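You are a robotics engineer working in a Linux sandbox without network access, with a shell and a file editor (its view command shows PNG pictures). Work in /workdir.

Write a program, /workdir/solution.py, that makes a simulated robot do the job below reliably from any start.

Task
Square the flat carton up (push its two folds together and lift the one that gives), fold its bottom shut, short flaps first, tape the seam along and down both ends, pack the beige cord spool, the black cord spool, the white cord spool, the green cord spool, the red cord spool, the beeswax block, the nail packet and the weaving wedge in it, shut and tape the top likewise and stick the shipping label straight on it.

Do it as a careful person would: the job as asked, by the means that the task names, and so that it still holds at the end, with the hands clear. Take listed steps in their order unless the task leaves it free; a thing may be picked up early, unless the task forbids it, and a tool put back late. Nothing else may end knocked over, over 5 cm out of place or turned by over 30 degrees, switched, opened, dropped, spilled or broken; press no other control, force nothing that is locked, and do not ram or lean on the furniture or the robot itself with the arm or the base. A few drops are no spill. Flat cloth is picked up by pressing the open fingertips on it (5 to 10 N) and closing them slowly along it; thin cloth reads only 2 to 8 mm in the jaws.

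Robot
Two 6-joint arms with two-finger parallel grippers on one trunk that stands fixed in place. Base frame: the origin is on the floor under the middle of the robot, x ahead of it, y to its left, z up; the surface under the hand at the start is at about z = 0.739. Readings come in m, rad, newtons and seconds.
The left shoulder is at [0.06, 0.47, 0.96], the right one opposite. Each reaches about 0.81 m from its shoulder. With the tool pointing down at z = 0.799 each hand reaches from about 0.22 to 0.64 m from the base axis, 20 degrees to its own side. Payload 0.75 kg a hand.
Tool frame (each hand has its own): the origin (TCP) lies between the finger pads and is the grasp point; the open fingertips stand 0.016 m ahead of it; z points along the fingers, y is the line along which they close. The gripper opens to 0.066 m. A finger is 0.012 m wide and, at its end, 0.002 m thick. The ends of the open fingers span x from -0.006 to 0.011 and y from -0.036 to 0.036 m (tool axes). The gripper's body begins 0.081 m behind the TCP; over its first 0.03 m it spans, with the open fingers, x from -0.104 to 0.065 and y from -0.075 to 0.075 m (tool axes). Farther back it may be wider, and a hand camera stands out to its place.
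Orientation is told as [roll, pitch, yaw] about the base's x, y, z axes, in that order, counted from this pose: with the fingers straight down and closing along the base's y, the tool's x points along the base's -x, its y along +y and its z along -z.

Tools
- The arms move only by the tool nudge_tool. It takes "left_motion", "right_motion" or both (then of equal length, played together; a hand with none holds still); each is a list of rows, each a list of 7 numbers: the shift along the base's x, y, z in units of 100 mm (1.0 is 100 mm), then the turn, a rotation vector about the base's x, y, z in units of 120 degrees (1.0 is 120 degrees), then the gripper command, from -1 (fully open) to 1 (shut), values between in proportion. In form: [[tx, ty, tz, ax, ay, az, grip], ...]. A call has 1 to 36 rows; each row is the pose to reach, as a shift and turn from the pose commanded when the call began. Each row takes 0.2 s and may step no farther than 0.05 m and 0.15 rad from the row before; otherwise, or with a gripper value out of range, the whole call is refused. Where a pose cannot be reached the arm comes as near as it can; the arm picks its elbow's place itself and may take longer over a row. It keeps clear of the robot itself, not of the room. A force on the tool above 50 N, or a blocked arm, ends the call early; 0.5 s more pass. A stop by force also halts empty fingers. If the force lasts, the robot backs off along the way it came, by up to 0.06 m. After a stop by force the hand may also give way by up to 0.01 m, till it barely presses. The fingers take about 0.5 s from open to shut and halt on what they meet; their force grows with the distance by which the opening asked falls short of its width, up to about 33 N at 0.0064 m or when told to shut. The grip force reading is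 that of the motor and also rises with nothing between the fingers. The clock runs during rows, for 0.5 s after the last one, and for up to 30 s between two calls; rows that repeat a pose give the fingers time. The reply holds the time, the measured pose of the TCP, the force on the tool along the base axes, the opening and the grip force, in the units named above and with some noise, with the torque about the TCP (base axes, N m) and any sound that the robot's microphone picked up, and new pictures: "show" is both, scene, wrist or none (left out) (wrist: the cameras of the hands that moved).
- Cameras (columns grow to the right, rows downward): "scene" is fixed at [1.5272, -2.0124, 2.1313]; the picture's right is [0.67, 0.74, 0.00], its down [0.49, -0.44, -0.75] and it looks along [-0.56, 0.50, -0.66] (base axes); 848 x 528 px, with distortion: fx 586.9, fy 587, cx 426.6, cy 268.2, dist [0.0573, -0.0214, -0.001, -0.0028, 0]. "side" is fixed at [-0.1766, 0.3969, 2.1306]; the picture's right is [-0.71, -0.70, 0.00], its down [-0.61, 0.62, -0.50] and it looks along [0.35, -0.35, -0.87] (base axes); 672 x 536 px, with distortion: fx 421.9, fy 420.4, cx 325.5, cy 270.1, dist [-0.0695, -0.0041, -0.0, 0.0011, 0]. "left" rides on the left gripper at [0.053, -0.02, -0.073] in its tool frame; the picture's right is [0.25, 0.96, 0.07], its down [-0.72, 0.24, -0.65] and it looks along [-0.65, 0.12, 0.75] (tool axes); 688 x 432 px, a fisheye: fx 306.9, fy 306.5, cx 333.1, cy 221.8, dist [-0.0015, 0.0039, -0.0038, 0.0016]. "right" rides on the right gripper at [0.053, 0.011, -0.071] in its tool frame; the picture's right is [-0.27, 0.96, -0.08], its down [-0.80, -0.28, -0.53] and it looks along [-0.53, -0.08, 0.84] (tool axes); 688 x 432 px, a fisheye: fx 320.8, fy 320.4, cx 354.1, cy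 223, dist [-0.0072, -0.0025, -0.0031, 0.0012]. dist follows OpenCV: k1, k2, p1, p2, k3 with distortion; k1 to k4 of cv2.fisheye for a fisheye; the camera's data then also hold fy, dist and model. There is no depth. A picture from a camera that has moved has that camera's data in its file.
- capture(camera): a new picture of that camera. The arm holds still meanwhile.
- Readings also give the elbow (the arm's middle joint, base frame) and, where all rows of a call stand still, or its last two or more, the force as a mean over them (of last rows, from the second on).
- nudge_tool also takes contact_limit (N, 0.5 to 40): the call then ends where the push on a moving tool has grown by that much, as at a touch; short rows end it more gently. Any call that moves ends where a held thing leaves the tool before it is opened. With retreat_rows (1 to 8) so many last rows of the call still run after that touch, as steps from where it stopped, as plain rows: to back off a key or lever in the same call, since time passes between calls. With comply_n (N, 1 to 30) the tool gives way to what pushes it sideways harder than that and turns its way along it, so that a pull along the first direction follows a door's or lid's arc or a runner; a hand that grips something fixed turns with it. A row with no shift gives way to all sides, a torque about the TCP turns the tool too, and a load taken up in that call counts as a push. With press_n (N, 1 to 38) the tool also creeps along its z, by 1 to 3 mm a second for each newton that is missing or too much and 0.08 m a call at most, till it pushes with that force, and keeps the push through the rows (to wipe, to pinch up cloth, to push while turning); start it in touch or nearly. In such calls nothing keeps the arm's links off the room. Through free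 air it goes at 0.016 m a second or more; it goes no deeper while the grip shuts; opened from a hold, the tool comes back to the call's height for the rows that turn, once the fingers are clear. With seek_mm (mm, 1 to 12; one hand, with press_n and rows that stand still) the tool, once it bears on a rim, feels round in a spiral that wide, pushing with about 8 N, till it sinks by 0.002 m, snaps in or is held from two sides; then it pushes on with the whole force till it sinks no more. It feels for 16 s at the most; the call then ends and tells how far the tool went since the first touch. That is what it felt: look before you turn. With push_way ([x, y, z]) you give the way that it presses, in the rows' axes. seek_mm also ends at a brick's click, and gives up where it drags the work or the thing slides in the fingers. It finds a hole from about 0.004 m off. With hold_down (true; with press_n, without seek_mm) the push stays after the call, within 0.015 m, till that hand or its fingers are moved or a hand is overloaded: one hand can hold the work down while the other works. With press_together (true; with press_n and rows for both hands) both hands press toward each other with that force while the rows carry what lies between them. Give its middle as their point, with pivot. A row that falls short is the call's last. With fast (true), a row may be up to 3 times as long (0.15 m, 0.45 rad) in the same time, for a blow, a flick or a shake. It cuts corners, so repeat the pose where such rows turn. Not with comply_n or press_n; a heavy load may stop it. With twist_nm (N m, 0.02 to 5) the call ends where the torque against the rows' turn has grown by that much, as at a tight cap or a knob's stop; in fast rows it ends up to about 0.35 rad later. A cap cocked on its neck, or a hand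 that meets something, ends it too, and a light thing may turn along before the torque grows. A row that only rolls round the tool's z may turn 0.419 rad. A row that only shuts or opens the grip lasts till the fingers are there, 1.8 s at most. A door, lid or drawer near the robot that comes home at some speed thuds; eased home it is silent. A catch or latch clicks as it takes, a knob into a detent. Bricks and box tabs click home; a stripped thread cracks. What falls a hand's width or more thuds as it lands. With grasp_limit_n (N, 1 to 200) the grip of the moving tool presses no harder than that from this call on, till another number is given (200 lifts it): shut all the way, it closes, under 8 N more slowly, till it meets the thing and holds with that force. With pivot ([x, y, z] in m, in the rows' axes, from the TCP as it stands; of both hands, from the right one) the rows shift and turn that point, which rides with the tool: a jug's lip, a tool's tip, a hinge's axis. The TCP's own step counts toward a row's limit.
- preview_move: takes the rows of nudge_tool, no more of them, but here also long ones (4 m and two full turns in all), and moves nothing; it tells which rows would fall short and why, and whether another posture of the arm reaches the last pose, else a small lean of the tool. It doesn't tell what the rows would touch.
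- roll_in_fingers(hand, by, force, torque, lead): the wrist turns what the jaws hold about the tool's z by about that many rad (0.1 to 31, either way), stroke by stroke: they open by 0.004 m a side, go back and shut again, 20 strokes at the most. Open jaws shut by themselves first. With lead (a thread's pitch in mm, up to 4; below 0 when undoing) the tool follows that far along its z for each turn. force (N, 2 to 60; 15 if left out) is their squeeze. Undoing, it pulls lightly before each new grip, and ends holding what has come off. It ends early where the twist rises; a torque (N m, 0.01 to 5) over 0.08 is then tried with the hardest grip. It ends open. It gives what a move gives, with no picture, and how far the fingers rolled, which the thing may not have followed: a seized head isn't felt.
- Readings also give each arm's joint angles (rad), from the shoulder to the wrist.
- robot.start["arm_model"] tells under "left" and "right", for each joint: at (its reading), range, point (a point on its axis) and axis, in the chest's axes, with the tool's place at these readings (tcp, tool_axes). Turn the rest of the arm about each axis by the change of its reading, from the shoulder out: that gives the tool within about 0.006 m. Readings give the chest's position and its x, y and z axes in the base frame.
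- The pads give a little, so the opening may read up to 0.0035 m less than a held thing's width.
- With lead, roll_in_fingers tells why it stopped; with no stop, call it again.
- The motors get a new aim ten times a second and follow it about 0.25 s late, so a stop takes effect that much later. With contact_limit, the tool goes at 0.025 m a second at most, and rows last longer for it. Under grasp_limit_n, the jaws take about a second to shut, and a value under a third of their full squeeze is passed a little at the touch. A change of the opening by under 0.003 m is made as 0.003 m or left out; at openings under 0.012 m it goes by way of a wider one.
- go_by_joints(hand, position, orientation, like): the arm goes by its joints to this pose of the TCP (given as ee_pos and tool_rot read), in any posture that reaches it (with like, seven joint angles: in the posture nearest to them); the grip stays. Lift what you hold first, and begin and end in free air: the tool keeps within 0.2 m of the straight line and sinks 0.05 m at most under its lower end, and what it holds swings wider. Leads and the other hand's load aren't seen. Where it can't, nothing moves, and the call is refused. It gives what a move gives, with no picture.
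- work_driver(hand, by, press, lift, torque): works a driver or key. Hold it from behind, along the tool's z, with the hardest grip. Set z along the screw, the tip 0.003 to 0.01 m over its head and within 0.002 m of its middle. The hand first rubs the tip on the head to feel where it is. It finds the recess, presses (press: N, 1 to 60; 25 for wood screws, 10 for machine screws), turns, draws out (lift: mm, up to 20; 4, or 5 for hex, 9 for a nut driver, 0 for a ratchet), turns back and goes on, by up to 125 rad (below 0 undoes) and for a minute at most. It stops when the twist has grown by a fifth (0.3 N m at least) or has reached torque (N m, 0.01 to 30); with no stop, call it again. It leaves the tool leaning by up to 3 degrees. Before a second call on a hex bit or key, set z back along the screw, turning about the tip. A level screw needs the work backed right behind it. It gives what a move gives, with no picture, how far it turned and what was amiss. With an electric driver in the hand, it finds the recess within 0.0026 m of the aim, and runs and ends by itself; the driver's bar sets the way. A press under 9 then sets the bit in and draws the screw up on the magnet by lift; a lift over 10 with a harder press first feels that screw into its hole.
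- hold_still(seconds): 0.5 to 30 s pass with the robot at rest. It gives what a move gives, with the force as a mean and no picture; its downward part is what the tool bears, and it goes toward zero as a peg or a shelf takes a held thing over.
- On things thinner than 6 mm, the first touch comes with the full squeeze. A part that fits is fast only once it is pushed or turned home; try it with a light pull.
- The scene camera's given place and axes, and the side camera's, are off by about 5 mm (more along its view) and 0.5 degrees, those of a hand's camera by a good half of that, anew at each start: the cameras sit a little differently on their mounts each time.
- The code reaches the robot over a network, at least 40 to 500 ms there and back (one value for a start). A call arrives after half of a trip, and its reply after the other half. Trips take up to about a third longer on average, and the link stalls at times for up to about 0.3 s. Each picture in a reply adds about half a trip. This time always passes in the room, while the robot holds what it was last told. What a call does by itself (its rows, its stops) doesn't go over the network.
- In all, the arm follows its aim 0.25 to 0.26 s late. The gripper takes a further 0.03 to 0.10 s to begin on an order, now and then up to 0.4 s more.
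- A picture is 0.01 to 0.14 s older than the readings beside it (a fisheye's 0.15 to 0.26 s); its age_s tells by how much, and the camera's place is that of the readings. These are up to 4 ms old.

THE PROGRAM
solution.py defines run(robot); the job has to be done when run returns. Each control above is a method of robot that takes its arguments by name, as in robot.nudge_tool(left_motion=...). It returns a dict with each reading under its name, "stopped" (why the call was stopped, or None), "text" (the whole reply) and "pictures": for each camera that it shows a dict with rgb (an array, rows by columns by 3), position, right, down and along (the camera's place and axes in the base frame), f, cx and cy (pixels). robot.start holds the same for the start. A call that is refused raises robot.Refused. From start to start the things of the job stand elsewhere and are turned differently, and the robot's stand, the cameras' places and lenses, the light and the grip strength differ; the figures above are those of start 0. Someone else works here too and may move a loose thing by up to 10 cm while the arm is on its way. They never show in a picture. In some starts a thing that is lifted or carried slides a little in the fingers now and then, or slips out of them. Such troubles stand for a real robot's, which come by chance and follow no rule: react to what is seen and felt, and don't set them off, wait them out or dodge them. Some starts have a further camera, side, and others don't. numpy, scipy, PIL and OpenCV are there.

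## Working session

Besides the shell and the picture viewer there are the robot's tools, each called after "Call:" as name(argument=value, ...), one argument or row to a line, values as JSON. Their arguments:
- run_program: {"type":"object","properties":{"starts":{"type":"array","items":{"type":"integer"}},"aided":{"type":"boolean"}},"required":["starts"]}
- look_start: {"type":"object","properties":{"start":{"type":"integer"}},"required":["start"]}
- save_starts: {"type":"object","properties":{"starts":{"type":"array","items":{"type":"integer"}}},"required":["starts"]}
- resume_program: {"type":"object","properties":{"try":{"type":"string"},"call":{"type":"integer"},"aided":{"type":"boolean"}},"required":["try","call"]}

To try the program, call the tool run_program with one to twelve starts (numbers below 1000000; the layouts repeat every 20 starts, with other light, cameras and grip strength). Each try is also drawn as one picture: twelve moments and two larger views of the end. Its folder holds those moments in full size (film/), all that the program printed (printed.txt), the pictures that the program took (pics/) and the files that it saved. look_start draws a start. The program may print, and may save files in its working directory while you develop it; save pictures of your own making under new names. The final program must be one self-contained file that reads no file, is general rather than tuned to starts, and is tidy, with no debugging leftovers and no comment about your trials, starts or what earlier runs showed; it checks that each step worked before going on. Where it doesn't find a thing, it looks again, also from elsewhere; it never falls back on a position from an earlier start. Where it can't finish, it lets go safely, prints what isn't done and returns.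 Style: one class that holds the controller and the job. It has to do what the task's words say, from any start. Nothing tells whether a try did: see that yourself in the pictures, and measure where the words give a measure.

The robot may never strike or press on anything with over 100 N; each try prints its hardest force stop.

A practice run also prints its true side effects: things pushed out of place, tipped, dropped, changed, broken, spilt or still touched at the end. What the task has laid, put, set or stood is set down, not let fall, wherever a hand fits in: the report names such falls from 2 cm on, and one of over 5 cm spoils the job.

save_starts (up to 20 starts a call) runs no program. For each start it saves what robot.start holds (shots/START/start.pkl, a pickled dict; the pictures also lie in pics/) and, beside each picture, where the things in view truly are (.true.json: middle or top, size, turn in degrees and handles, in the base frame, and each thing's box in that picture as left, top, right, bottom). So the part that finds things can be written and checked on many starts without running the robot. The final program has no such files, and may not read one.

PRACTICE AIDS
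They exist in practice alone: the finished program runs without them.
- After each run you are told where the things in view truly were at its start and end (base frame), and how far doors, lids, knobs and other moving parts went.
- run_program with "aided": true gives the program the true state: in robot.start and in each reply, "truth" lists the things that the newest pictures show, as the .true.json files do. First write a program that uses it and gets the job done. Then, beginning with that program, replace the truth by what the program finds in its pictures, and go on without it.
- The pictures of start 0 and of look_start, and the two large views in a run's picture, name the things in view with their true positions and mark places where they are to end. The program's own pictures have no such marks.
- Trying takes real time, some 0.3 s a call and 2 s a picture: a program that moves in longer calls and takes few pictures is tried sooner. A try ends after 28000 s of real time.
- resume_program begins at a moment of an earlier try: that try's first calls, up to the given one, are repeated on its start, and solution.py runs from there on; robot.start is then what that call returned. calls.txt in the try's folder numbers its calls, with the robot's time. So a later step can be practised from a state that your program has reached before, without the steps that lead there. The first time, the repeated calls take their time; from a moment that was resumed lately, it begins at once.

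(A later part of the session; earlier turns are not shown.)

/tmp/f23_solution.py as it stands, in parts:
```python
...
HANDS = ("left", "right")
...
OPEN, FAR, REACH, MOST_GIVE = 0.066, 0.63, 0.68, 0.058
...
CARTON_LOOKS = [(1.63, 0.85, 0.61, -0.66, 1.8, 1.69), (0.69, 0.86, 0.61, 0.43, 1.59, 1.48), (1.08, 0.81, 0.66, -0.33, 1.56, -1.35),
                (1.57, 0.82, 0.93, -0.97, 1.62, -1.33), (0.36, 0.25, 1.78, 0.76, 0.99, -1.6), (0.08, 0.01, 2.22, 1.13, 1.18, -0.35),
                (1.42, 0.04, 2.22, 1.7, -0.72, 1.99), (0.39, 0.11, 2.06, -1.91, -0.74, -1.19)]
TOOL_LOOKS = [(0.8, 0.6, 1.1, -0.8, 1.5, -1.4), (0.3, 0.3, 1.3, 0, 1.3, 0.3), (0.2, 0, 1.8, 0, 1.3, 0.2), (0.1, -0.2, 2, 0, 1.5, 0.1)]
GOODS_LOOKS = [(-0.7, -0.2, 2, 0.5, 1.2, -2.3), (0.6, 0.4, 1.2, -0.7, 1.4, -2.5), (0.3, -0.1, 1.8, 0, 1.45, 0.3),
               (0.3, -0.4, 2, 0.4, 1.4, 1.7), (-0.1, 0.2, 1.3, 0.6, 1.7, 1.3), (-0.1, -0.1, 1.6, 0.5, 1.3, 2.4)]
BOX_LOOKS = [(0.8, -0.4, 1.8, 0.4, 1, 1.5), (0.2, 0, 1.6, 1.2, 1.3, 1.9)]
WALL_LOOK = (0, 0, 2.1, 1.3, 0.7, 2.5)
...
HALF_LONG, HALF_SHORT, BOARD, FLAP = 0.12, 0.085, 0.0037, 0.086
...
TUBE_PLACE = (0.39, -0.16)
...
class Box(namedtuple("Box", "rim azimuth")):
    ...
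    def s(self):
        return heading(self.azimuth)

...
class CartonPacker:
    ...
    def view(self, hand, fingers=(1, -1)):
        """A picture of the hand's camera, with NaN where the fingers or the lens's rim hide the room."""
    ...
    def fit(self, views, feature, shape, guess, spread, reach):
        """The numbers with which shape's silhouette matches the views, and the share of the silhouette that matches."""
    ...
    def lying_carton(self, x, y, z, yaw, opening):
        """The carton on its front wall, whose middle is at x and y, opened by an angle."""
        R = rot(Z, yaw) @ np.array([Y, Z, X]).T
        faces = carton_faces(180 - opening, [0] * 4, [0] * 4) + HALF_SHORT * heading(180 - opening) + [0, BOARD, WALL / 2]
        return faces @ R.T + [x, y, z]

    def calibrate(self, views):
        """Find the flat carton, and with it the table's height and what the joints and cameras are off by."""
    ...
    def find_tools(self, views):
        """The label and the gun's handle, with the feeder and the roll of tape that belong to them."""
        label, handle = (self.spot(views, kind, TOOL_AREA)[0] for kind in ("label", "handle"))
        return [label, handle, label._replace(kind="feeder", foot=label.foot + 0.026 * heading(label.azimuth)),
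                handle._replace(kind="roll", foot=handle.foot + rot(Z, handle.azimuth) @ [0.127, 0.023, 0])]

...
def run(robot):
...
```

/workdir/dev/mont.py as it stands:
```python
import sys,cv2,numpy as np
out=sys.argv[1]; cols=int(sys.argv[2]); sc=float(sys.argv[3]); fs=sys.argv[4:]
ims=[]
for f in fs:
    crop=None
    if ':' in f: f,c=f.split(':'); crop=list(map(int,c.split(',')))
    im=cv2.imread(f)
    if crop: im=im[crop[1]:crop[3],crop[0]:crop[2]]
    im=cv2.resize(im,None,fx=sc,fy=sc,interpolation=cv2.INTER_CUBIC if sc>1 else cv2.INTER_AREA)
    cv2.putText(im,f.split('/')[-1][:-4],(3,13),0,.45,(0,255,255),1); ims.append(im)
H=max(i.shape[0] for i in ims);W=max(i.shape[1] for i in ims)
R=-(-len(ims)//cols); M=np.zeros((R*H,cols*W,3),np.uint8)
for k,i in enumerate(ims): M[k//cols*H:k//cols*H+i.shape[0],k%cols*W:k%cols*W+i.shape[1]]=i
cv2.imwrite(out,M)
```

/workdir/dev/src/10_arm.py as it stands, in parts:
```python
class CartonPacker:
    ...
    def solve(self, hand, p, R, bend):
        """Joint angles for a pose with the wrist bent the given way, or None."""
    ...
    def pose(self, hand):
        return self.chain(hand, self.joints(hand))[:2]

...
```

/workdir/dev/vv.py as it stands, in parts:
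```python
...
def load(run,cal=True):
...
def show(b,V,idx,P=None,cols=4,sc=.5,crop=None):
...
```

```bash
cd /workdir && cat dev/src/30_open.py dev/src/70_pack.py
```

```text
    # ------------------------------------------------------------------ squaring the carton up

    def on_folds(self, left, right, yaw, tilts, force=0.0):
        """Both hands' shut fingertips on two points, leaning outward and pushing toward each other."""
        push = force * unit(right - left)
        return (Step(left, pointing(yaw - 90, 90 - tilts[0], 90), gap=0, push=push),
                Step(right, pointing(yaw + 90, 90 - tilts[1], 90), gap=0, push=-push))

    def beside_folds(self, flat, out=0.0, up=0.0):
        """The hands at the two folds of the flat carton, `out` from them."""
        middle, v = flat[:3] + up * Z, heading(flat[3] + 90)
        return self.on_folds(middle + (0.122 + out) * v + 0.003 * Z, middle - (0.292 + out) * v + 0.003 * Z, flat[3], (26, 28))

    def make_room(self):
        """Slide the flat carton under two fingertips, if the hands gain room at its folds by it."""
        def room(flat):
            points = [hand_points(step) for step in self.beside_folds(flat, 0.012)]
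            points += [self.lying_carton(*pose, 2).reshape(-1, 3) for pose in np.linspace(flat, self.flat, 3)[:2]]
            return min(clearance(np.concatenate(points), self.tools + [*self.goods.values()]), 0.006) - np.abs(flat - wish) @ [0.04, 0.02, 0, 1e-4]

        def on_top(flat, up, force=0.0):
            return [Step(step.point, pointing(flat[3] - 45 * SIDE[hand], 68), gap=0.015, push=-force * Z)
                    for hand, step in zip(HANDS, self.beside_folds(flat, -0.09, up))]

        wish = np.array([0.4, 0.085, self.table, 0])
        goal = max((np.array([x, y, self.table, share * self.flat[3]]) for x in np.arange(0.37, 0.44, 0.015)
                    for y in np.arange(0.04, 0.13, 0.015) for share in (0, 0.5, 1)), key=room); log('room', goal, room(goal), room(self.flat))
        if room(goal) < room(self.flat) + 0.005:
            return
        down = [on_top(self.flat, 0.1), on_top(self.flat, 0.02)]
        slide = [on_top(flat, 0.011, 4) for flat in (self.flat, goal)]
        self.ready_both(down + slide)
        self.both(down, speed=0.12)
        self.both(slide, speed=0.03); self.dbg()
        self.both([on_top(goal, 0.018)], speed=0.003); self.dbg()
        self.both([on_top(goal, 0.15)], speed=0.15)
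        self.flat = goal
        self.find_flat()

    def clear_fold(self):
        """Slide aside the goods that still stand in the left hand's way."""
        for name in list(self.goods):
            if clearance(hand_points(self.beside_folds(self.flat, 0.012)[0]), [self.goods[name]]) < -0.004:
                grasp = self.grasp_steps(self.goods[name], 0)
                if grasp:
                    self.seize(name, grasp)
                    self.slide_good(name, 0.05 * heading(self.flat[3] + 90))

    def find_flat(self):
        """Find the lying carton, and the angle to which it is open."""
        views = [view for hand in HANDS for view in self.look(hand, CARTON_LOOKS[5:6])]
        for opening, doubt in ((2, 0), (15, 15), (45, 20), (85, 20)):
            found, match = self.fit(views, warmth, lambda x: self.lying_carton(*x), [*self.flat, opening], [0.1, 0.1, 0, 20, doubt], 60); log('flat', found, round(match, 2))
            if match > 0.65:
                self.flat, self.opening = found[:4], max(found[4], 2)
                return
        raise Trouble("the lying carton is not to be seen")

    def opened(self, angle, force=0.0, share=0.0, lift=(0, 0), out=0.0):
        """The hands at the folds of the opening carton, which has slid a share of the way to its place."""
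        start = self.flat[:3] - 0.292 * heading(self.flat[3] + 90)
        yaw, under = (1 - share) * self.flat[3], start + share * ([*TUBE_PLACE, self.table] - start)
        wall, v = 2 * HALF_SHORT * heading(angle), heading(yaw + 90)
        under = under + (1 - share) * (0.17 - 0.17 * np.cos(np.radians(self.opening))) * v
        steps = self.on_folds(under + (0.242 + wall[0]) * v + (0.0017 + 0.004 * share + lift[0]) * Z, under + (0.0019 + wall[1] + lift[1]) * Z,
                              yaw, (np.interp(angle, [60, 90], [26, 41]), np.interp(angle, [30, 90], [28, 18])), force)
        return [self.about_waist(hand, step, out) for hand, step in zip(HANDS, steps)]

    def crack_open(self):
        """Push the folds together, at the very height of their hinges, and lift the right one."""
        self.both([[step._replace(push=-3 * Z) for step in self.beside_folds(self.flat, 0.012, up)] for up in (0.012, -0.003)], speed=0.02, hold=1); self.dbg()
        lift = np.array([self.miss(hand)[2] for hand in HANDS]) + 0.001 * np.sin(self.failures * np.array([1, 2]))
        self.both([self.beside_folds(self.flat, 0.012, 0.014), self.opened(2, lift=lift + 0.006, out=1.2), self.opened(2, lift=lift, out=1.2)]); self.dbg()
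        for hand in HANDS:
            self.level(hand)
        self.dbg(); self.both([self.opened(2, lift=lift, out=-1)], speed=0.015, hold=1); self.dbg()
        for force in (10, 22):
            self.both([self.opened(2, force, lift=lift)]); self.dbg()
            if not 0.4 < self.span() < 0.42:
                self.both([self.opened(2, lift=lift + 0.004, out=1.2)])
                raise Trouble("a fingertip slid off the carton's fold")
        shut = self.span()
        self.both([self.opened(*state, lift=lift) for state in ((6, 22), (10, 22), (14, 20), (20, 16), (30, 9))], speed=0.02); self.dbg(); log('span', shut, self.span())
        if not 0.008 < shut - self.span() < 0.03:
            self.both([self.opened(2, 7, lift=lift + 0.002), self.opened(2, lift=lift + 0.004, out=1.2)])
            raise Trouble("the carton did not open")
        self.trim = {hand: np.zeros(6) for hand in HANDS}
        return lift

    def open_up(self):
        """Raise the walls between the fingertips, while the carton slides to its place."""
        for _ in range(2):
            if self.opening < 25:
                self.make_room()
        self.clear_fold()
        angle = self.opening
        down = [self.opened(angle, lift=(up, up), out=1.8) for up in (0.1, 0.02)]
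        for k, hand in enumerate(HANDS):
            self.ready(hand, [pair[k] for pair in down], [-SIDE[hand]])
        self.both(down, speed=0.12)
        if angle < 5:
            lift = self.crack_open()
        else:
            self.move(left=[self.beside_folds(self.flat, 0.012, up)[0]._replace(push=-3 * Z) for up in (0.012, -0.003)], speed=0.02, hold=1)
            lift = np.array([self.miss("left")[2], 0])
            self.both([self.opened(angle, lift=lift + up, out=1.8) for up in (0.012, 0)])
            self.level("left")
            self.both([self.opened(x, 280 / (x + 10), lift=lift) for x in (angle, max(angle, 30))], speed=0.02)
        angles = np.linspace(max(angle, 30), 85, 7)[1:]
        self.both([self.opened(x, 140 / x, share, lift) for x, share in zip(angles, (0.3, 0.6, 0.85, 1, 1, 1))], speed=0.04); self.dbg()

    def overbend(self):
        """Bend the walls past square for a while, so that they stay square; the left tip creeps inward to stay in its fold."""
        def bent(angle, out):
            corner = np.array([*TUBE_PLACE, self.table])
            return self.on_folds(corner + 0.005 * Z + out * Y + 0.242 * rot(X, angle - 90) @ Y, corner + 0.1727 * Z, 0,
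                                 (np.interp(angle, [90, 120], [42, 60]), np.interp(angle, [90, 130], [18, 45])), 1)

        self.flat, self.opening = np.array([TUBE_PLACE[0], TUBE_PLACE[1] + HALF_LONG, self.table, 0]), 90
        self.both([*map(bent, (95, 102, 110, 120, 130, 138), np.linspace(0.011, 0.005, 6))], speed=0.04); self.dbg()
        if norm(self.miss("left")) > 0.028:
            self.move(left=self.here("left", self.miss("left") + 0.03 * Y))
            raise Trouble("the left fingertip lost the carton's fold")
        self.robot.hold_still(seconds=20)
        self.both([*map(bent, range(130, 89, -10), np.linspace(0.004, 0, 5))], speed=0.04); self.dbg()
        self.move(left=[self.here("left", shift) for shift in ([0, 0.02, 0.003], [0, 0.06, 0.12])],
                  right=[self.here("right", shift) for shift in ([0, 0, 0.012], [0, -0.05, 0.04])], speed=0.08); self.dbg()

    def square_up(self):
        if self.box:
            with suppress(Trouble):
                return self.find_box()
        if self.failures:
            self.find_flat()
            self.box = None
        if self.opening < 70:
            self.open_up()
            self.overbend()
            self.find_flat()
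        if self.opening < 70:
            raise Trouble("the carton does not stay square")
        self.stand_up()
        self.find_box()

    def span(self):
        left, right = (self.here(h).point + self.miss(h) for h in HANDS)
        return norm(left - right)

    def stand_up(self):
        """Clamp the lying tube by its end walls and stand it bottom up."""
        def held(centre, roll, share, force=7.0, out=0.0):
            yaw = self.flat[3] + share * (box.azimuth - 90 - self.flat[3])
            return self.clamp(centre + rot(Z, yaw) @ rot(Y, roll) @ [-0.02, 0, 0.035], 90 + yaw, 90 - roll, force, out, 8, 90)

        box = Box(np.array([*FOLDING_PLACE[0], self.table + WALL + FLAP]), FOLDING_PLACE[1])
        middle, goal = self.flat[:3] + 0.088 * Z, box.point(up=-WALL / 2 - 0.001)
        before = [held(middle + up * Z, 0, 0, 0, out) for up, out in ((0.04, 0.08), (0, 0.04))]
        press = [held(middle, 0, 0, force) for force in (0, 7)]
        turn = [held(middle + 0.032 * Z, 5, 0), held(middle + 0.082 * Z, 30, 0.2), held(goal + 0.045 * Z, 60, 0.7),
                held(goal + 0.015 * Z, 90, 1), held(goal, 90, 1)]
        after = [held(goal + up * Z, 90, 1, 0, out) for up, out in ((0, 0), (0, 0.03), (0.15, 0.06))]
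        self.ready_both(before + press + turn + after)
        self.both(before[1:], speed=0.08)
        self.squeeze(press); self.dbg()
        self.both(turn, spin=0.35); self.dbg()
        self.box, self.flaps = box, np.zeros(2)
        self.both(after, speed=0.08); self.dbg()

    # ------------------------------------------------------------------ packing

    def grasp_steps(self, good, lean):
        """The way to a good that leaves the hand most room, with the jaws level and leaning about as they will in the carton."""
        def wrist_roll(step):
            q = self.solve("left", step.point - step.R @ PAD, step.R, 1)
            return abs(q[5]) if q is not None and q[1] < 1.13 and q[2] > 0.6 and q[4] > (0.15 if far else 0.3) else np.inf

        others, far = [x for x in self.obstacles()[2:] if x is not good], self.stretch(good.foot) > FAR
        turns, skews = (range(0, 360, 15), [0]) if good.kind in ROUND else ((0, 180), range(-30, 31, 10) if far else [0])
        cants, tilts = (range(-16, 17, 4), range(-52, 33, 4)) if far else (range(-32, 33, 4), range(-32, 33, 8))
        end = max((side * heading(good.azimuth) for side in (1, -1)), key=lambda way: way @ (self.shoulder["left"] - good.foot))
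        foot, choices = good.foot + (self.stretch(good.foot) > REACH) * (LOOKS[good.kind].length / 2 - 0.026) * end, []
        for turn, skew, cant, tilt in product(turns, skews, cants, tilts):
            R = rot(Z, good.azimuth + turn + skew) @ rot(X, cant) @ rot(Y, tilt) @ DOWN
            gap = min(GRASPS[good.kind].gap + abs(skew) / 3000, OPEN)
            height = max(GRASPS[good.kind].height, 0.004 - hand_points(Step(0 * Z, R, PAD, gap))[:, 2].min())
            steps = [Step(foot + (height + up) * Z, R, PAD, gap) for up in (0.1, 0.045, 0)]
            if all(wrist_roll(step) < 2.8 for step in steps):
                room = min(clearance(hand_points(steps[-1]), others), 0.012)
                choices.append((room - 0.0007 * abs(cant) - 0.0003 * (abs(tilt - 0.8 * lean) + abs(skew)) - 0.001 * wrist_roll(steps[0]), steps)); log.__dict__[id(steps)] = skew, cant, tilt, height * 1000
        return max(choices, key=lambda choice: choice[0])[1] if choices else None

    def straddle(self, good, step):
        """Lower the open jaws round a good little by little; where a fingertip lands on it, the hand moves over to that side."""
        touch = max(good.foot[2] + LOOKS[good.kind].height - step.point[2], 0) + 0.005
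        for _ in range(4):
            self.move(left=step._replace(point=step.point + 0.045 * Z))
            for share in (1, 0.8, 0.6, 0.35):
                self.move(left=step._replace(point=step.point + share * touch * Z))
                if self.reading["left_wrist_force"][2] > 10:
                    break
            else:
                return self.move(left=step)
            side = step.R[:, 1] * [1, 1, 0]; log('LANDED', share, self.reading["left_wrist_force"], np.cross(side, Z) @ self.reading["left_ft_torque"])
            step = step._replace(point=step.point + 0.005 * np.sign(np.cross(side, Z) @ self.reading["left_ft_torque"]) * side)
        raise Trouble(f"the jaws do not fit round the {good.kind}")

    def seize(self, name, grasp):
        """Shut the jaws on a good; gives its width."""
        good = self.goods[name]; log('grasp', log.__dict__[id(grasp)])
        self.ready("left", grasp, [1])
        self.move(left=grasp[1], speed=0.1)
        seen, = self.spot([self.view("left")], good.kind, good.foot[:2, None] + [-0.02, 0.02]); log(name, good.foot, good.azimuth, round(good.match, 2), seen.foot - good.foot, round(seen.match, 2), self.T.get(name, {}).get('centre'), self.T.get(name, {}).get('yaw'))
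        if seen.match < 0.4 or norm(seen.foot - good.foot) > 0.012:
            if not self.failures:
                raise Trouble(f"the {name} is not where it was")
            seen = good
        self.straddle(good, grasp[2]._replace(point=grasp[2].point + 0.7 * (seen.foot - good.foot))); self.dbg()
        width = self.grip("left", 0, hold=6, grasp_limit_n=GRASPS[good.kind].squeeze); log('width', width)
        if not 0.7 < width / LOOKS[good.kind].width < 1.38:
            raise Trouble(f"the fingers missed the {name}")
        return width

    def slide_good(self, name, way):
        """Slide the good in the jaws about this way, to where it has most room, and find it anew."""
        good = self.goods[name]
        others = [x for x in self.obstacles()[2:] if x is not good]
        way = max((rot(Z, turn) @ way for turn in (0, 25, -25, 50, -50)),
                  key=lambda way: min(clearance(good.foot + np.outer([0.6, 1], way), others), 0.055)); log('DRAW', way)
        self.move(left=self.here("left", way + 0.004 * Z))
        self.goods[name] = good._replace(foot=good.foot + way)
        self.grip("left", min(OPEN, self.reading["left_finger_gap"] + 0.02))
        self.move(left=self.here("left", 0.1 * Z), speed=0.1)
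        self.find_goods(self.look("left", GOODS_LOOKS))

    def turn_good(self, good):
        """Push the farther end of a good away, so that the jaws can reach round its nearer one, and find it anew."""
        out = unit((good.foot - self.shoulder["left"]) * [1, 1, 0])
        along, across = (way * np.sign(way @ out) for way in rot(Z, good.azimuth).T[:2])
        length, width = LOOKS[good.kind][:2]
        end = good.foot + (length / 2 - 0.014) * along - width / 2 * across + 0.01 * Z
        steps = [Step(end + deep * across - max(deep, 0) / 4 * along + up * Z, tool_axes(out - Z, np.cross(Z, out)), gap=0)
                 for deep, up in ((-0.02, 0.09), (-0.014, 0), (0.35 * length, 0), (0, 0.01), (-0.02, 0.09))]; log('TURN', good.foot, good.azimuth)
        self.ready("left", steps, [1])
        self.move(left=steps[1:], speed=0.04)
        self.find_goods(self.look("left", GOODS_LOOKS))

    def pick(self, name):
        """Lift a good, after bringing it to where the jaws reach it squarely; gives its width and how high up it is held."""
        for _ in range(5):
            good = self.goods[name]
            if good.match < 0.4:
                raise Trouble(f"the {name} is not to be seen")
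            grasp, stretch = self.grasp_steps(good, SLOTS[name][3]), self.stretch(good.foot)
            if grasp:
                width = self.seize(name, grasp)
                if stretch < (0.56 if abs(grasp[2].R[2, 1]) > 0.1 else FAR):
                    break
                self.slide_good(name, max(0.08, stretch - 0.58) * unit((self.shoulder["left"] - good.foot) * [1, 1, 0]))
            elif good.kind not in ROUND and stretch > FAR:
                self.turn_good(good)
        else:
            raise Trouble(f"the {name} is out of reach")
        self.held = name, [step._replace(gap=None) for step in (grasp[0], self.here("left"))]
        self.move(left=self.held[1][0], speed=0.08, hold=2)
        if self.reading["left_finger_gap"] < 0.7 * width:
            raise Trouble(f"the {name} did not come up")
        return width, grasp[2].point[2] - good.foot[2]

    def put_back(self):
        """Set the held good down where it was taken; one that slipped out over the carton is in it."""
        (name, way_down), self.held = self.held, None
        hand = self.here("left")
        if self.grip("left", 0) > 0.5 * LOOKS[kind_of(name)].width:
            self.move(left=self.here("left", -0.1 * hand.R[:, 2]))
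            self.ready("left", way_down)
            self.move(left=way_down[1])
        elif np.all(np.abs((hand.point - self.box.rim) @ rot(Z, self.box.azimuth))[:2] < [HALF_LONG, HALF_SHORT]):
            self.packed.append(name)
            self.move(left=self.over_slot(name))

    def slot(self, name, height, share=1.0):
        """The hand over a good's place, leaning so that its body stays midway between the flaps."""
        box, (along, across, _, lean) = self.box, SLOTS[name]
        R = rot(box.s, -590 * across * share / np.cos(np.radians(0.8 * lean))) @ rot(box.n, lean * share) @ tool_axes(-Z, box.n)
        return Step(box.point(along * share, across * share, height - box.rim[2]), R, PAD)

    def over_slot(self, name):
        return self.slot(name, self.box.rim[2] + FLAP + 0.06, 0.6)

    def pack(self, name):
        if name in self.packed:
            return
        if self.goods_in_doubt:
            self.bring(*PACKING_PLACE)
            self.find_goods(self.look("left", GOODS_LOOKS))
        self.park("right")
        look, (_, across, bearer, _) = LOOKS[kind_of(name)], SLOTS[name]
        width, height = self.pick(name)
        floor = self.table + BOARD + (LOOKS[kind_of(bearer)].height if bearer else 0) + HINGE_STEP
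        above = self.over_slot(name)
        down = [self.slot(name, floor + height + 4 * abs(across) * look.width + up) for up in (0.1, 0.02, 0)]
        between = above._replace(point=self.box.point(0.17, 0.03, FLAP + 0.07))
        self.ready("left", [between, above] + down)
        self.move(left=[above, down[0]], speed=0.12)
        self.move(left=down[1], speed=0.06)
        try:
            self.move(left=down[2]._replace(push=-2 * Z), speed=0.03, hold=1); self.dbg()
        except Trouble:  # a good that settles in the fingers as it lands ends the move
            self.hop("left", self.joints("left")); log('SETTLED')
        if self.reading["left_finger_gap"] < 0.5 * width:
            raise Trouble(f"the {name} slipped out of the fingers")
        self.held = None
        self.grip("left", min(OPEN, width + 0.012))
        self.packed.append(name)
        del self.goods[name]
        self.move(left=self.slot(name, down[2].point[2] + 0.028, 0.78)); self.dbg()
        self.move(left=above, speed=0.12); self.inbox()
        self.move(left=between, speed=0.12)
```

```bash
cd /workdir; cat dev/src/80_job.py; cat runs/103_start131/printed.txt; ls runs/103_start131/pics | tail -24; cat runs/103_start121/printed.txt
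```

```text
    # ------------------------------------------------------------------ the job

    def withdraw(self):
        """Put down what the hands hold and take them clear of the work."""
        with suppress(Trouble, self.robot.Refused):
            self.move(**{hand: self.here(hand, self.miss(hand)) for hand in HANDS})
        for hand in HANDS:
            self.hop(hand, self.joints(hand))
        if self.held:
            self.put_back()
        if self.taping:
            self.lift_gun()
        if self.has_gun:
            self.return_gun()
        for hand in HANDS:
            self.grip(hand, max(self.gap[hand], min(OPEN, self.reading[hand + "_finger_gap"] + 0.012)))
            with suppress(Trouble):
                self.move(**{hand: self.here(hand, 0.05 * Z - 0.04 * self.here(hand).R[:, 2])})
            self.park(hand)
        self.goods_in_doubt = True

    def attempt(self, step):
        for self.failures in range(ATTEMPTS):
            try:
                if self.failures:
                    self.withdraw()
                step()
                return True
            except (Trouble, self.robot.Refused) as trouble:
                self.note(trouble)
        with suppress(Trouble, self.robot.Refused):
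            self.withdraw()
        return False

    def steps(self):
        return [("find the things", self.survey), ("square the carton up", self.square_up), ("fold the bottom", self.fold),
                ("tape the bottom", partial(self.tape, "bottom")), ("turn the carton over", self.turn_over),
                *((f"pack the {name}", partial(self.pack, name)) for name in SLOTS),
                ("fold the top", self.fold), ("tape the top", partial(self.tape, "top")), ("stick the label on", self.label)]

    def work(self):
        steps = self.steps()
        while steps and self.attempt(steps[0][1]):
            del steps[0]
        if steps:
            print("Not done:", ", ".join(name for name, _ in steps))
Trouble: the lying carton is not to be seen
Trouble: the lying carton is not to be seen
Trouble: the lying carton is not to be seen
Trouble: the lying carton is not to be seen
Not done: square the carton up, fold the bottom, tape the bottom, turn the carton over, pack the beige cord spool, pack the black cord spool, pack the white cord spool, pack the green cord spool, pack the red cord spool, pack the beeswax block, pack the nail packet, pack the weaving wedge, fold the top, tape the top, stick the label on
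100_left.json
100_left.png
104_left.json
104_left.png
108_left.json
108_left.png
111_left.json
111_left.png
138_left.json
138_left.png
141_right.json
141_right.png
157_left.json
157_left.png
160_right.json
160_right.png
175_left.json
175_left.png
179_right.json
179_right.png
194_left.json
194_left.png
197_right.json
197_right.png
Trouble: stopped in row 9 (left hand): the held thing left the tool; the commanded pose is now the measured one
Trouble: the green cord spool is not where it was
Trouble: the fingers missed the green cord spool
Trouble: the beeswax block is not where it was
Trouble: the fingers missed the beeswax block
Trouble: the fingers missed the beeswax block
Trouble: the fingers missed the beeswax block
Not done: pack the beeswax block, pack the nail packet, pack the weaving wedge, fold the top, tape the top, stick the label on
```

```bash
cd /workdir && P=runs/103_start131/pics; python3 dev/mont.py /tmp/m.png 2 0.8 $P/138_left.png $P/141_right.png $P/194_left.png $P/197_right.png; ls $P/*.png | xargs -n1 basename | tr '\n' ' '; ls runs/103_start131; sed -n 135,142p runs/103_start131/calls.txt | cut -c1-200; cat $P/138_left.json; ls dev/*.py | xargs -n1 basename | tr '\n' ' '
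```

```text
000_left.png 000_right.png 000_scene.png 000_side.png 008_right.png 012_right.png 016_right.png 020_right.png 024_right.png 028_right.png 032_right.png 038_right.png 042_right.png 046_right.png 049_right.png 053_right.png 060_left.png 064_left.png 068_left.png 072_left.png 076_left.png 080_left.png 084_left.png 089_left.png 093_left.png 096_left.png 100_left.png 104_left.png 108_left.png 111_left.png 138_left.png 141_right.png 157_left.png 160_right.png 175_left.png 179_right.png 194_left.png 197_right.png calls.txt
film
film.png
pics
printed.txt
solution.py
135 330.7 s nudge_tool
136 333.1 s nudge_tool
137 336.2 s nudge_tool
138 337.2 s go_by_joints
139 340.5 s nudge_tool
140 341.9 s hold_still
141 342.1 s capture
142 345.7 s nudge_tool
{"position": [0.2996, 0.3202, 1.0226], "right": [-0.3814, 0.5668, -0.7302], "down": [0.8167, 0.5766, 0.0209], "along": [0.433, -0.5884, -0.6829], "f": 325.0, "cx": 355.6, "cy": 216.6, "fy": 324.6, "dist": [0.0048, -0.0181, -0.0031, 0.0008], "model": "fisheye", "age_s": 0.234}base0.py base1.py base2.py base3.py cal1.py cal2.py cal3.py cam0.py ck.py design.py design2.py design3.py dry.py dry3.py e1.py e10.py e11.py e12.py e13.py e14.py e15.py e16.py e17.py e18.py e19.py e2.py e20.py e21.py e22.py e23.py e3.py e4.py e5.py e6.py e7.py e8.py e9.py ed.py f1.py f10.py f11.py f12.py f13.py f14.py f15.py f16.py f17.py f18.py f19.py f2.py f20.py f21.py f22.py f23.py f3.py f4.py f5.py f6.py f7.py f8.py f9.py final.py final_v2.py final_v3.py final_v4.py final_v5.py fr.py fuzz.py g0.py g1.py g2.py gd.py ge.py gf.py gg.py gs.py gt.py gu.py gunpics.py gw.py h1.py h2.py hull.py k.py kin0.py knock.py layouts.py lw.py marg.py mcg.py mkobs.py mont.py off.py pm.py sim.py simall.py slots.py ss.py st.py t1.py t2.py t3.py t4.py tc.py tf.py th.py tl.py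 tops.py tr.py unwrap.py v.py vv.py 
```

View /tmp/m.png

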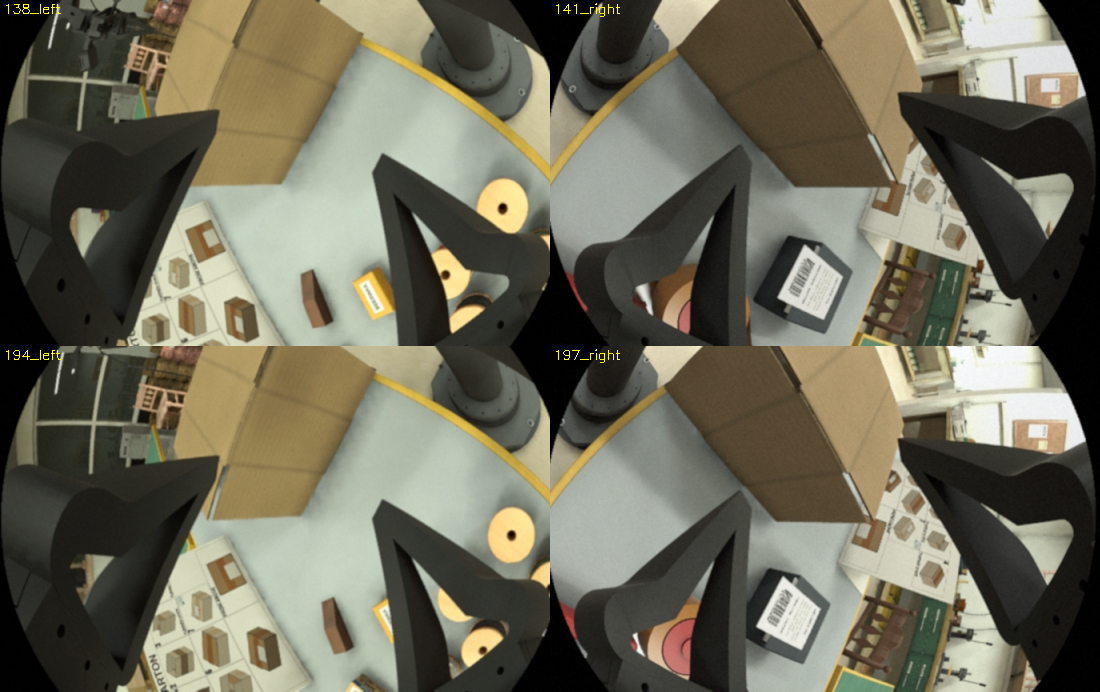

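```bash
cd /workdir && head -c 1500 dev/off.py; echo; echo ----; head -c 2500 dev/gs.py; echo ---; head -c 1500 dev/gu.py; ls shots; grep -h "^flat\|flat \[" runs/09*/*.txt runs/10*/*.txt 2>/dev/null | head -5; ls runs/101_start117
```

```text
# offline helper: from off import *
import sys,os,pickle,glob
os.makedirs('/tmp/dry_start0',exist_ok=True); os.chdir('/tmp/dry_start0')
exec(''.join(open(f).read() for f in sorted(glob.glob('/workdir/dev/src/[0-8]*.py'))))
np.set_printoptions(precision=3,suppress=True,linewidth=200)
class _R: start=pickle.load(open('/workdir/shots/0/start.pkl','rb'))
b=CartonPacker(_R()); b.table=.739
import types; sys.modules['cp']=_m=types.ModuleType('cp'); log=lambda *a:0
for _c in (Thing,Box,Step): _c.__module__='cp'; setattr(_m,_c.__name__,_c)

----
# dataset of goods views -> /tmp/gs/*.pkl
import sys,re; sys.path.insert(0,'/workdir/dev')
from vv import *
os.makedirs('/tmp/gs',exist_ok=True); seen=set()
for f in sorted(glob.glob('/workdir/runs/[01]*_start*/log.pkl'))[::-1]:
    run=f.split('/')[-2]; st=run.split('start')[1]
    if run<'068' or not st.isdigit() or st in seen or 'STEP 5' not in open(f[:-3]+'txt').read() or 'STEP 0' not in open(f[:-3]+'txt').read(): continue
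    seen.add(st)
    if glob.glob(f'/tmp/gs/{run}*'): continue
    b,V,T=load(run); L=pickle.load(open(f,'rb'))[0]; S=pickle.load(open(f[:-7]+'state.pkl','rb'))
    for i in range(len(V)-5):
        if all(v is not None and v.hand=='left' and np.abs(v.q-q).max()<.25 for v,q in zip(V[i:i+6],GOODS_LOOKS)):
            t=L[i+5][1]['time']; s=next(s for n,s in sorted(S.items()) if s['reading']['time']>=t and s['flat'] is not None); T={}
            for k in range(i,i+6): T.update(b.TT[k])
            pickle.dump(dict(S=dict(offset=b.offset,mount=b.mount,table=b.table,flat=s['flat'],packed=s['packed'],box=s['box']),V=[tuple(v) for v in V[i:i+6]],T=T),open(f'/tmp/gs/{run}_{i:03d}.pkl','wb'))
---
import pickle,numpy as np
R=sum((pickle.load(open(f'/tmp/gt{k}.pkl','rb')) for k in(0,1)),[])
for kind in('spool','block','packet','wedge'):
    for c in('true','good','leaflet','edge','other'):
        m=np.sort([r[3] for r in R if r[1]==kind and r[2]==c])
        if len(m): print(kind,c,len(m),(100*(m[:6] if c=='true' else m[::-1][:6])).round().astype(int),'med %.0f'%(100*np.median(m)))
M=[]
for k in sorted({r[:2] for r in R}):
    r=[x for x in R if x[:2]==k]; t=[x for x in r if x[2]=='true']; f=[x for x in r if x[2]!='true']
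    if t and f:
        t=min(t,key=lambda x:x[3]); f=max(f,key=lambda x:x[3]); M.append((t[3]-f[3],'%s %s t%.0f (%.2f,%.2f) f%.0f %s (%.2f,%.2f)'%(k[0][9:],k[1],t[3]*100,*t[4:6],f[3]*100,f[2],*f[4:6])))
    elif not t: print('NONE',k)
for m in sorted(M)[:14]: print(m[1])
0
1
10
11
12
13
14
15
16
17
18
19
2
3
4
5
6
7
8
9
flat [ 0.374 -0.046  0.739 -0.958  2.   ] 0.21
flat [ 0.392 -0.047  0.739 -0.357 36.971] 0.28
flat [ 0.392 -0.047  0.739 -0.386 37.158] 0.27
flat [ 0.383 -0.046  0.739  0.744 92.161] 0.81
flat [0.384 0.092 0.742 0.221 2.   ] 0.89
c00_right.jpg
c01_right.jpg
c02_right.jpg
c03_right.jpg
c04_right.jpg
c05_right.jpg
c06_right.jpg
c07_right.jpg
c08_right.jpg
c09_right.jpg
c100_left.jpg
c101_right.jpg
c102_right.jpg
c103_right.jpg
c104_right.jpg
c105_right.jpg
c106_right.jpg
c107_right.jpg
c108_left.jpg
c109_left.jpg
c10_right.jpg
c110_right.jpg
c111_left.jpg
c112_left.jpg
c113_left.jpg
c114_right.jpg
c115_right.jpg
c116_left.jpg
c117_left.jpg
c118_right.jpg
c119_right.jpg
c11_right.jpg
c120_left.jpg
c121_right.jpg
c122_right.jpg
c123_right.jpg
c124_right.jpg
c125_left.jpg
c126_right.jpg
c12_left.jpg
c13_left.jpg
c14_left.jpg
c15_left.jpg
c16_left.jpg
c17_left.jpg
c18_left.jpg
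c19_left.jpg
c20_left.jpg
c21_left.jpg
c22_left.jpg
c23_left.jpg
c24_left.jpg
c25_left.jpg
c26_left.jpg
c27_right.jpg
c28_left.jpg
c29_left.jpg
c30_right.jpg
c31_right.jpg
c32_right.jpg
c33_right.jpg
c34_left.jpg
c35_left.jpg
c36_right.jpg
c37_right.jpg
c38_left.jpg
c39_left.jpg
c40_right.jpg
c41_right.jpg
c42_right.jpg
c43_right.jpg
c44_right.jpg
c45_right.jpg
c46_right.jpg
c47_left.jpg
c48_left.jpg
c49_right.jpg
c50_left.jpg
c51_left.jpg
c52_left.jpg
c53_right.jpg
c54_right.jpg
c55_left.jpg
c56_left.jpg
c57_right.jpg
c58_right.jpg
c59_left.jpg
c60_right.jpg
c61_left.jpg
c62_left.jpg
c63_right.jpg
c64_right.jpg
c65_left.jpg
c66_left.jpg
c67_right.jpg
c68_right.jpg
c69_left.jpg
c70_left.jpg
c71_left.jpg
c72_left.jpg
c73_left.jpg
c74_left.jpg
c75_left.jpg
c76_left.jpg
c77_left.jpg
c78_left.jpg
c79_left.jpg
c80_left.jpg
c81_left.jpg
c82_left.jpg
c83_left.jpg
c84_left.jpg
c85_left.jpg
c86_left.jpg
c87_right.jpg
c88_right.jpg
c89_left.jpg
c90_left.jpg
c91_right.jpg
c92_right.jpg
c93_right.jpg
c94_right.jpg
c95_left.jpg
c96_left.jpg
c97_right.jpg
c98_right.jpg
c99_left.jpg
calls.txt
film
film.png
log.pkl
log.txt
pics
printed.txt
solution.py
state.pkl
```

Call:
save_starts(
  starts=[131,121],
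)

```text
shots/131: start.pkl, pics/000_scene.true.json, pics/000_right.true.json, pics/000_left.true.json, pics/000_side.true.json
shots/121: start.pkl, pics/000_scene.true.json, pics/000_right.true.json, pics/000_left.true.json, pics/000_side.true.json
```

```bash
cd /workdir && for f in runs/08[3-9]*/log.txt runs/09*/log.txt runs/10*/log.txt; do grep "^flat" $f | awk -v n=$(dirname $f | sed 's/.*start//') '{s=s" "$NF} END{if(s)printf "%s:%s | ", n, s}'; done; echo; cat dev/vv.py | head -30; ls dev/base3.py; grep -n "def __getattr__\|def dbg" dev/base3.py
```

```text
31: 0.93 0.24 0.22 0.24 0.83 | 33: 0.25 0.35 0.37 0.86 | 43: 0.23 0.34 0.37 0.75 | 42: 0.19 0.28 0.25 0.76 | 45: 0.22 0.29 0.29 0.8 | 46: 0.95 0.94 0.19 0.29 0.29 0.82 | 47: 0.93 0.17 0.4 0.38 0.82 | 46: 0.93 0.94 0.18 0.27 0.27 0.82 | 47: 0.92 0.18 0.4 0.38 0.81 | 48: 0.21 0.23 0.22 0.87 | 51: 0.19 0.21 0.38 0.81 | 44: 0.88 0.22 0.22 0.21 0.77 | 48: 0.22 0.23 0.22 0.87 | 52: 0.31 0.37 0.37 0.8 | 67: 0.9 0.2 0.32 0.29 0.82 | 100: 0.21 0.28 0.27 0.81 | 66: 0.89 0.22 0.27 0.23 0.79 | 100: 0.18 0.21 0.23 0.81 | 49: 0.16 0.24 0.21 0.81 | 50: 0.26 0.22 0.25 0.81 | 67: 0.91 0.21 0.23 0.22 0.82 | 46: 0.93 | 106: 0.93 0.19 0.31 0.32 0.78 | 108: 0.16 0.17 0.17 0.82 | 44: 0.89 0.23 0.24 0.24 0.76 | 46: 0.93 0.94 0.19 0.28 0.23 0.82 | 47: 0.92 0.19 0.36 0.34 0.81 | 112: 0.16 0.29 0.48 0.76 | 113: 0.23 0.35 0.35 0.82 | 117: 0.15 0.15 0.81 | 118: 0.21 0.28 0.22 0.79 | 106: 0.92 0.19 0.32 0.31 0.79 | 116: 0.23 0.28 0.24 0.84 | 117: 0.15 0.16 0.44 0.82 | 118: 0.23 0.26 0.29 0.81 | 106: 0.91 0.17 0.3 0.3 0.81 | 112: 0.18 0.27 0.21 0.72 | 46: 0.93 0.94 0.16 0.27 0.26 0.83 | 
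# offline views: from vv import *; b,V,T=load('063_start0')
import sys,time,json; sys.path.insert(0,'/workdir/dev')
import os; os.path.exists("/tmp/m.png") and os.remove("/tmp/m.png")
from off import *
def load(run,cal=True):
    st=int(run.split('start')[1]); L=pickle.load(open(f'/workdir/runs/{run}/log.pkl','rb'))[0]
    class R: start=pickle.load(open(f'/workdir/shots/{st%20}/start.pkl','rb'))
    b=CartonPacker(R()); b.st=st; V=[]; T={}; b.TT=[]
    for c,o,r in L:
        b.reading=o; b.robot.hold_still=lambda seconds:o; b.robot.capture=lambda camera:r; V.append(b.view(c) if c in HANDS else None); t={t['name']:t for t in r.get('truth') or []}; T.update(t); b.TT.append(t)
    b.rgb=[r['pictures'][c]['rgb'] for c,o,r in L]
    if cal:
        if run<'064': C=pickle.load(open('/workdir/dev/calib2.pkl','rb'))[st]
        else: S=pickle.load(open(f'/workdir/runs/{run}/state.pkl','rb')); C=S[max(S)]
        b.offset,b.mount,b.table=C['offset'],C['mount'],C['table']
    return b,V,T
def show(b,V,idx,P=None,cols=4,sc=.5,crop=None):
    I=[]
    for i in idx:
        im=b.rgb[i][...,::-1].copy(); im[np.isnan(V[i].colour[...,0]),0]|=96
        if crop is not None:
            c=b.project(V[i],np.array(crop[0])); M=np.array([[sc,0,crop[1]/2-sc*c[0]],[0,sc,crop[1]/2-sc*c[1]]]); im=cv2.warpAffine(im,M,(crop[1],crop[1]),flags=cv2.INTER_CUBIC)
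        else: M=np.array([[sc,0,0],[0,sc,0]]); im=cv2.resize(im,None,fx=sc,fy=sc,interpolation=cv2.INTER_AREA)
        if P is not None:
            for u,v in (b.project(V[i],P).reshape(-1,2)*sc+M[:,2]).round().astype(int):
                if 0<=u<im.shape[1] and 0<=v<im.shape[0]: im[v,u]=(0,255,0)
        cv2.putText(im,'%d:%d'%(b.st,i),(3,13),0,.45,(0,255,255),1); I.append(im)
    if cols: tile(I,cols)
    return I
def tile(I,cols):
dev/base3.py
9:    def __getattr__(s,name):
```

```bash
cd /workdir && cat > dev/uu.py <<'E'
# offline views of an UNAIDED run (needs shots/<start>): from uu import *; b,V,N=uload('103_start131')
from vv import *
def uload(run):
    st=int(run.split('start')[1])
    class R: start=pickle.load(open(f'/workdir/shots/{st}/start.pkl','rb'))
    b=CartonPacker(R()); b.st=st; M={}; V=[]; N=[]; b.rgb=[]
    for h in HANDS:
        l=R.start['pictures'][h]; p,Rm=b.pose(h); M[h]=(np.array(l['position'])-p)@Rm,Rm.T@np.array([l['right'],l['down'],l['along']]).T
    known=np.array(CARTON_LOOKS+TOOL_LOOKS+GOODS_LOOKS+BOX_LOOKS+[WALL_LOOK])
    for f in sorted(glob.glob(f'/workdir/runs/{run}/pics/*t.json'),key=lambda f:int(f.split('/')[-1].split('_')[0]))[2:]:
        j=json.load(open(f)); h=f.split('_')[-1][:-5]; j['rgb']=cv2.imread(f[:-4]+'png')[...,::-1]; j['position']=np.array(j['position'])
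        Rm=Rotation.from_matrix(np.array([j['right'],j['down'],j['along']]).T@M[h][1].T).as_matrix(); p=j['position']-Rm@M[h][0]
        Q=[q for q in (b.solve(h,p,Rm,k) for k in(1,-1)) if q is not None]
        if not Q: continue
        q=min(Q,key=lambda q:np.abs(known-q).max(1).min())
        o={h+'_joint angles':np.insert(q,2,0),h+'_finger_gap':OPEN}; b.robot.hold_still=lambda seconds:o; b.robot.capture=lambda camera:{'pictures':{h:j}}
        V.append(b.view(h)); N.append(int(f.split('/')[-1].split('_')[0])); b.rgb.append(j['rgb'])
    b.flat,b.match=b.calibrate(V[12:20]+V[:8]); b.tools=b.find_tools(V[8:12])
    return b,V,N
E
cat > /tmp/a.py <<'E'
import sys; sys.path.insert(0,'/workdir/dev')
from uu import *
b,V,N=uload('103_start131'); print(b.flat,b.match)
b.flat=np.array([TUBE_PLACE[0],TUBE_PLACE[1]+HALF_LONG,b.table,0])
for k in range(26,34,2):
    print([round(b.fit(V[k:k+2],warmth,lambda x:b.lying_carton(*x),[*b.flat,o],[.1,.1,0,20,d],60)[1],2) for o,d in((2,0),(15,15),(45,20))],end=' ')
    for r in (60,25):
        f,m=b.fit(V[k:k+2],warmth,lambda x:b.lying_carton(*x),[*b.flat,85],[.1,.1,0,20,20],r); print(f,round(m,2),end=' ')
    print()
f,m=b.fit(V[26:28],warmth,lambda x:b.lying_carton(*x),[*b.flat,85],[.1,.1,0,20,20],60)
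show(b,V,[26,27],b.lying_carton(*f),2,.9)
E
python3 /tmp/a.py
```

```text
[0.415 0.108 0.734 3.303] 0.7646638054363376
[np.float64(0.14), np.float64(0.18), np.float64(0.2)] [ 0.387 -0.034  0.734  4.462 91.469] 0.53 [ 0.395 -0.033  0.734  4.228 91.632] 0.52 
[np.float64(0.17), np.float64(0.18), np.float64(0.21)] [ 0.418 -0.033  0.734  4.552 91.722] 0.52 [ 0.373 -0.035  0.734  4.704 91.755] 0.59 
[np.float64(0.18), np.float64(0.19), np.float64(0.22)] [ 0.373 -0.034  0.734  4.273 91.615] 0.56 [ 0.395 -0.034  0.734  4.788 91.995] 0.47 
[np.float64(0.18), np.float64(0.22), np.float64(0.21)] [ 0.374 -0.034  0.734  4.185 91.247] 0.56 [ 0.374 -0.034  0.734  4.268 91.232] 0.56 
```

View /tmp/m.png

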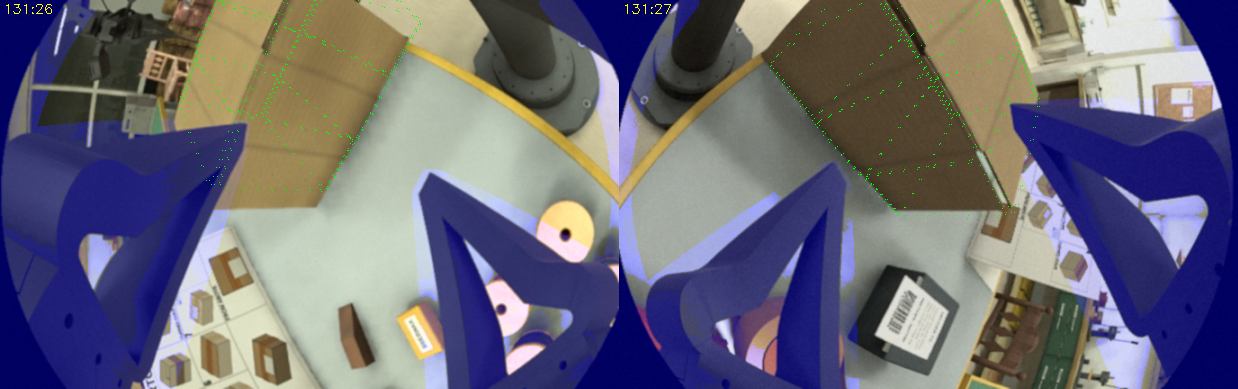

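```bash
cd /workdir && for f in runs/08[3-9]*/log.txt runs/09*/log.txt runs/10*/log.txt; do grep "^cal" $f | awk -v n=$(dirname $f | sed 's/.*start//') '{printf "%s:%.2f ", n, $NF}'; done; echo; cat > /tmp/a.py <<'E'
import sys; sys.path.insert(0,'/workdir/dev')
from uu import *
b,V,N=uload('103_start131'); print(b.flat,b.match,b.offset,b.mount)
for t in json.load(open('/workdir/shots/131/pics/000_side.true.json')):
    if 'carton' in str(t.get('name')): print(str(t)[:400])
show(b,V,[*range(8),*range(12,20)],b.lying_carton(*b.flat,2),4,.5)
E
python3 /tmp/a.py
```

```text
31:0.97 33:0.98 43:0.98 42:0.97 45:0.98 46:0.97 47:0.95 46:0.97 47:0.94 48:0.98 51:0.97 44:0.94 48:0.98 52:0.98 67:0.95 100:0.97 66:0.97 100:0.98 49:0.98 50:0.98 67:0.95 106:0.97 108:0.98 44:0.94 46:0.96 47:0.95 112:0.98 113:0.98 117:0.98 118:0.98 106:0.97 116:0.98 117:0.98 118:0.98 106:0.97 112:0.98 46:0.97 
[0.415 0.108 0.734 3.303] 0.7646638054363376 {'left': array([-0.058, -0.008,  0.007,  0.063, -0.024,  0.045]), 'right': array([ 0.045,  0.008,  0.003, -0.034,  0.038, -0.026])} {'left': array([ 0.   , -0.   ,  0.002, -0.   ,  0.001, -0.   ]), 'right': array([-0.001, -0.002, -0.001,  0.002, -0.001, -0.   ])}Traceback (most recent call last):
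  File "/tmp/a.py", line 5, in <module>
    if 'carton' in str(t.get('name')): print(str(t)[:400])
                       ^^^^^
AttributeError: 'str' object has no attribute 'get'
```

View /tmp/m.png

```text
The path /tmp/m.png does not exist. Please provide a valid path.
```

```bash
cd /workdir && cat > /tmp/a.py <<'E'
import sys; sys.path.insert(0,'/workdir/dev')
from uu import *
b,V,N=uload('103_start131')
J=json.load(open('/workdir/shots/131/pics/000_side.true.json')); s=json.dumps(J); i=s.find('carton'); print(s[i-20:i+300])
show(b,V,[*range(8),*range(12,20)],b.lying_carton(*b.flat,2),4,.5)
E
python3 /tmp/a.py
```

```text
s": [{"name": "flat carton", "centre": [0.445, 0.098, 0.739], "size": [0.24, 0.101, 0.004], "yaw": -89.0, "tilt": 0, "foot_top_z": [0.737, 0.74]}, {"name": "beige cord spool", "centre": [0.322, 0.342, 0.757], "size": [0.052, 0.052, 0.039], "yaw": -84.0, "tilt": 0, "foot_top_z": [0.737, 0.776], "box": [214, 350, 231, 36
```

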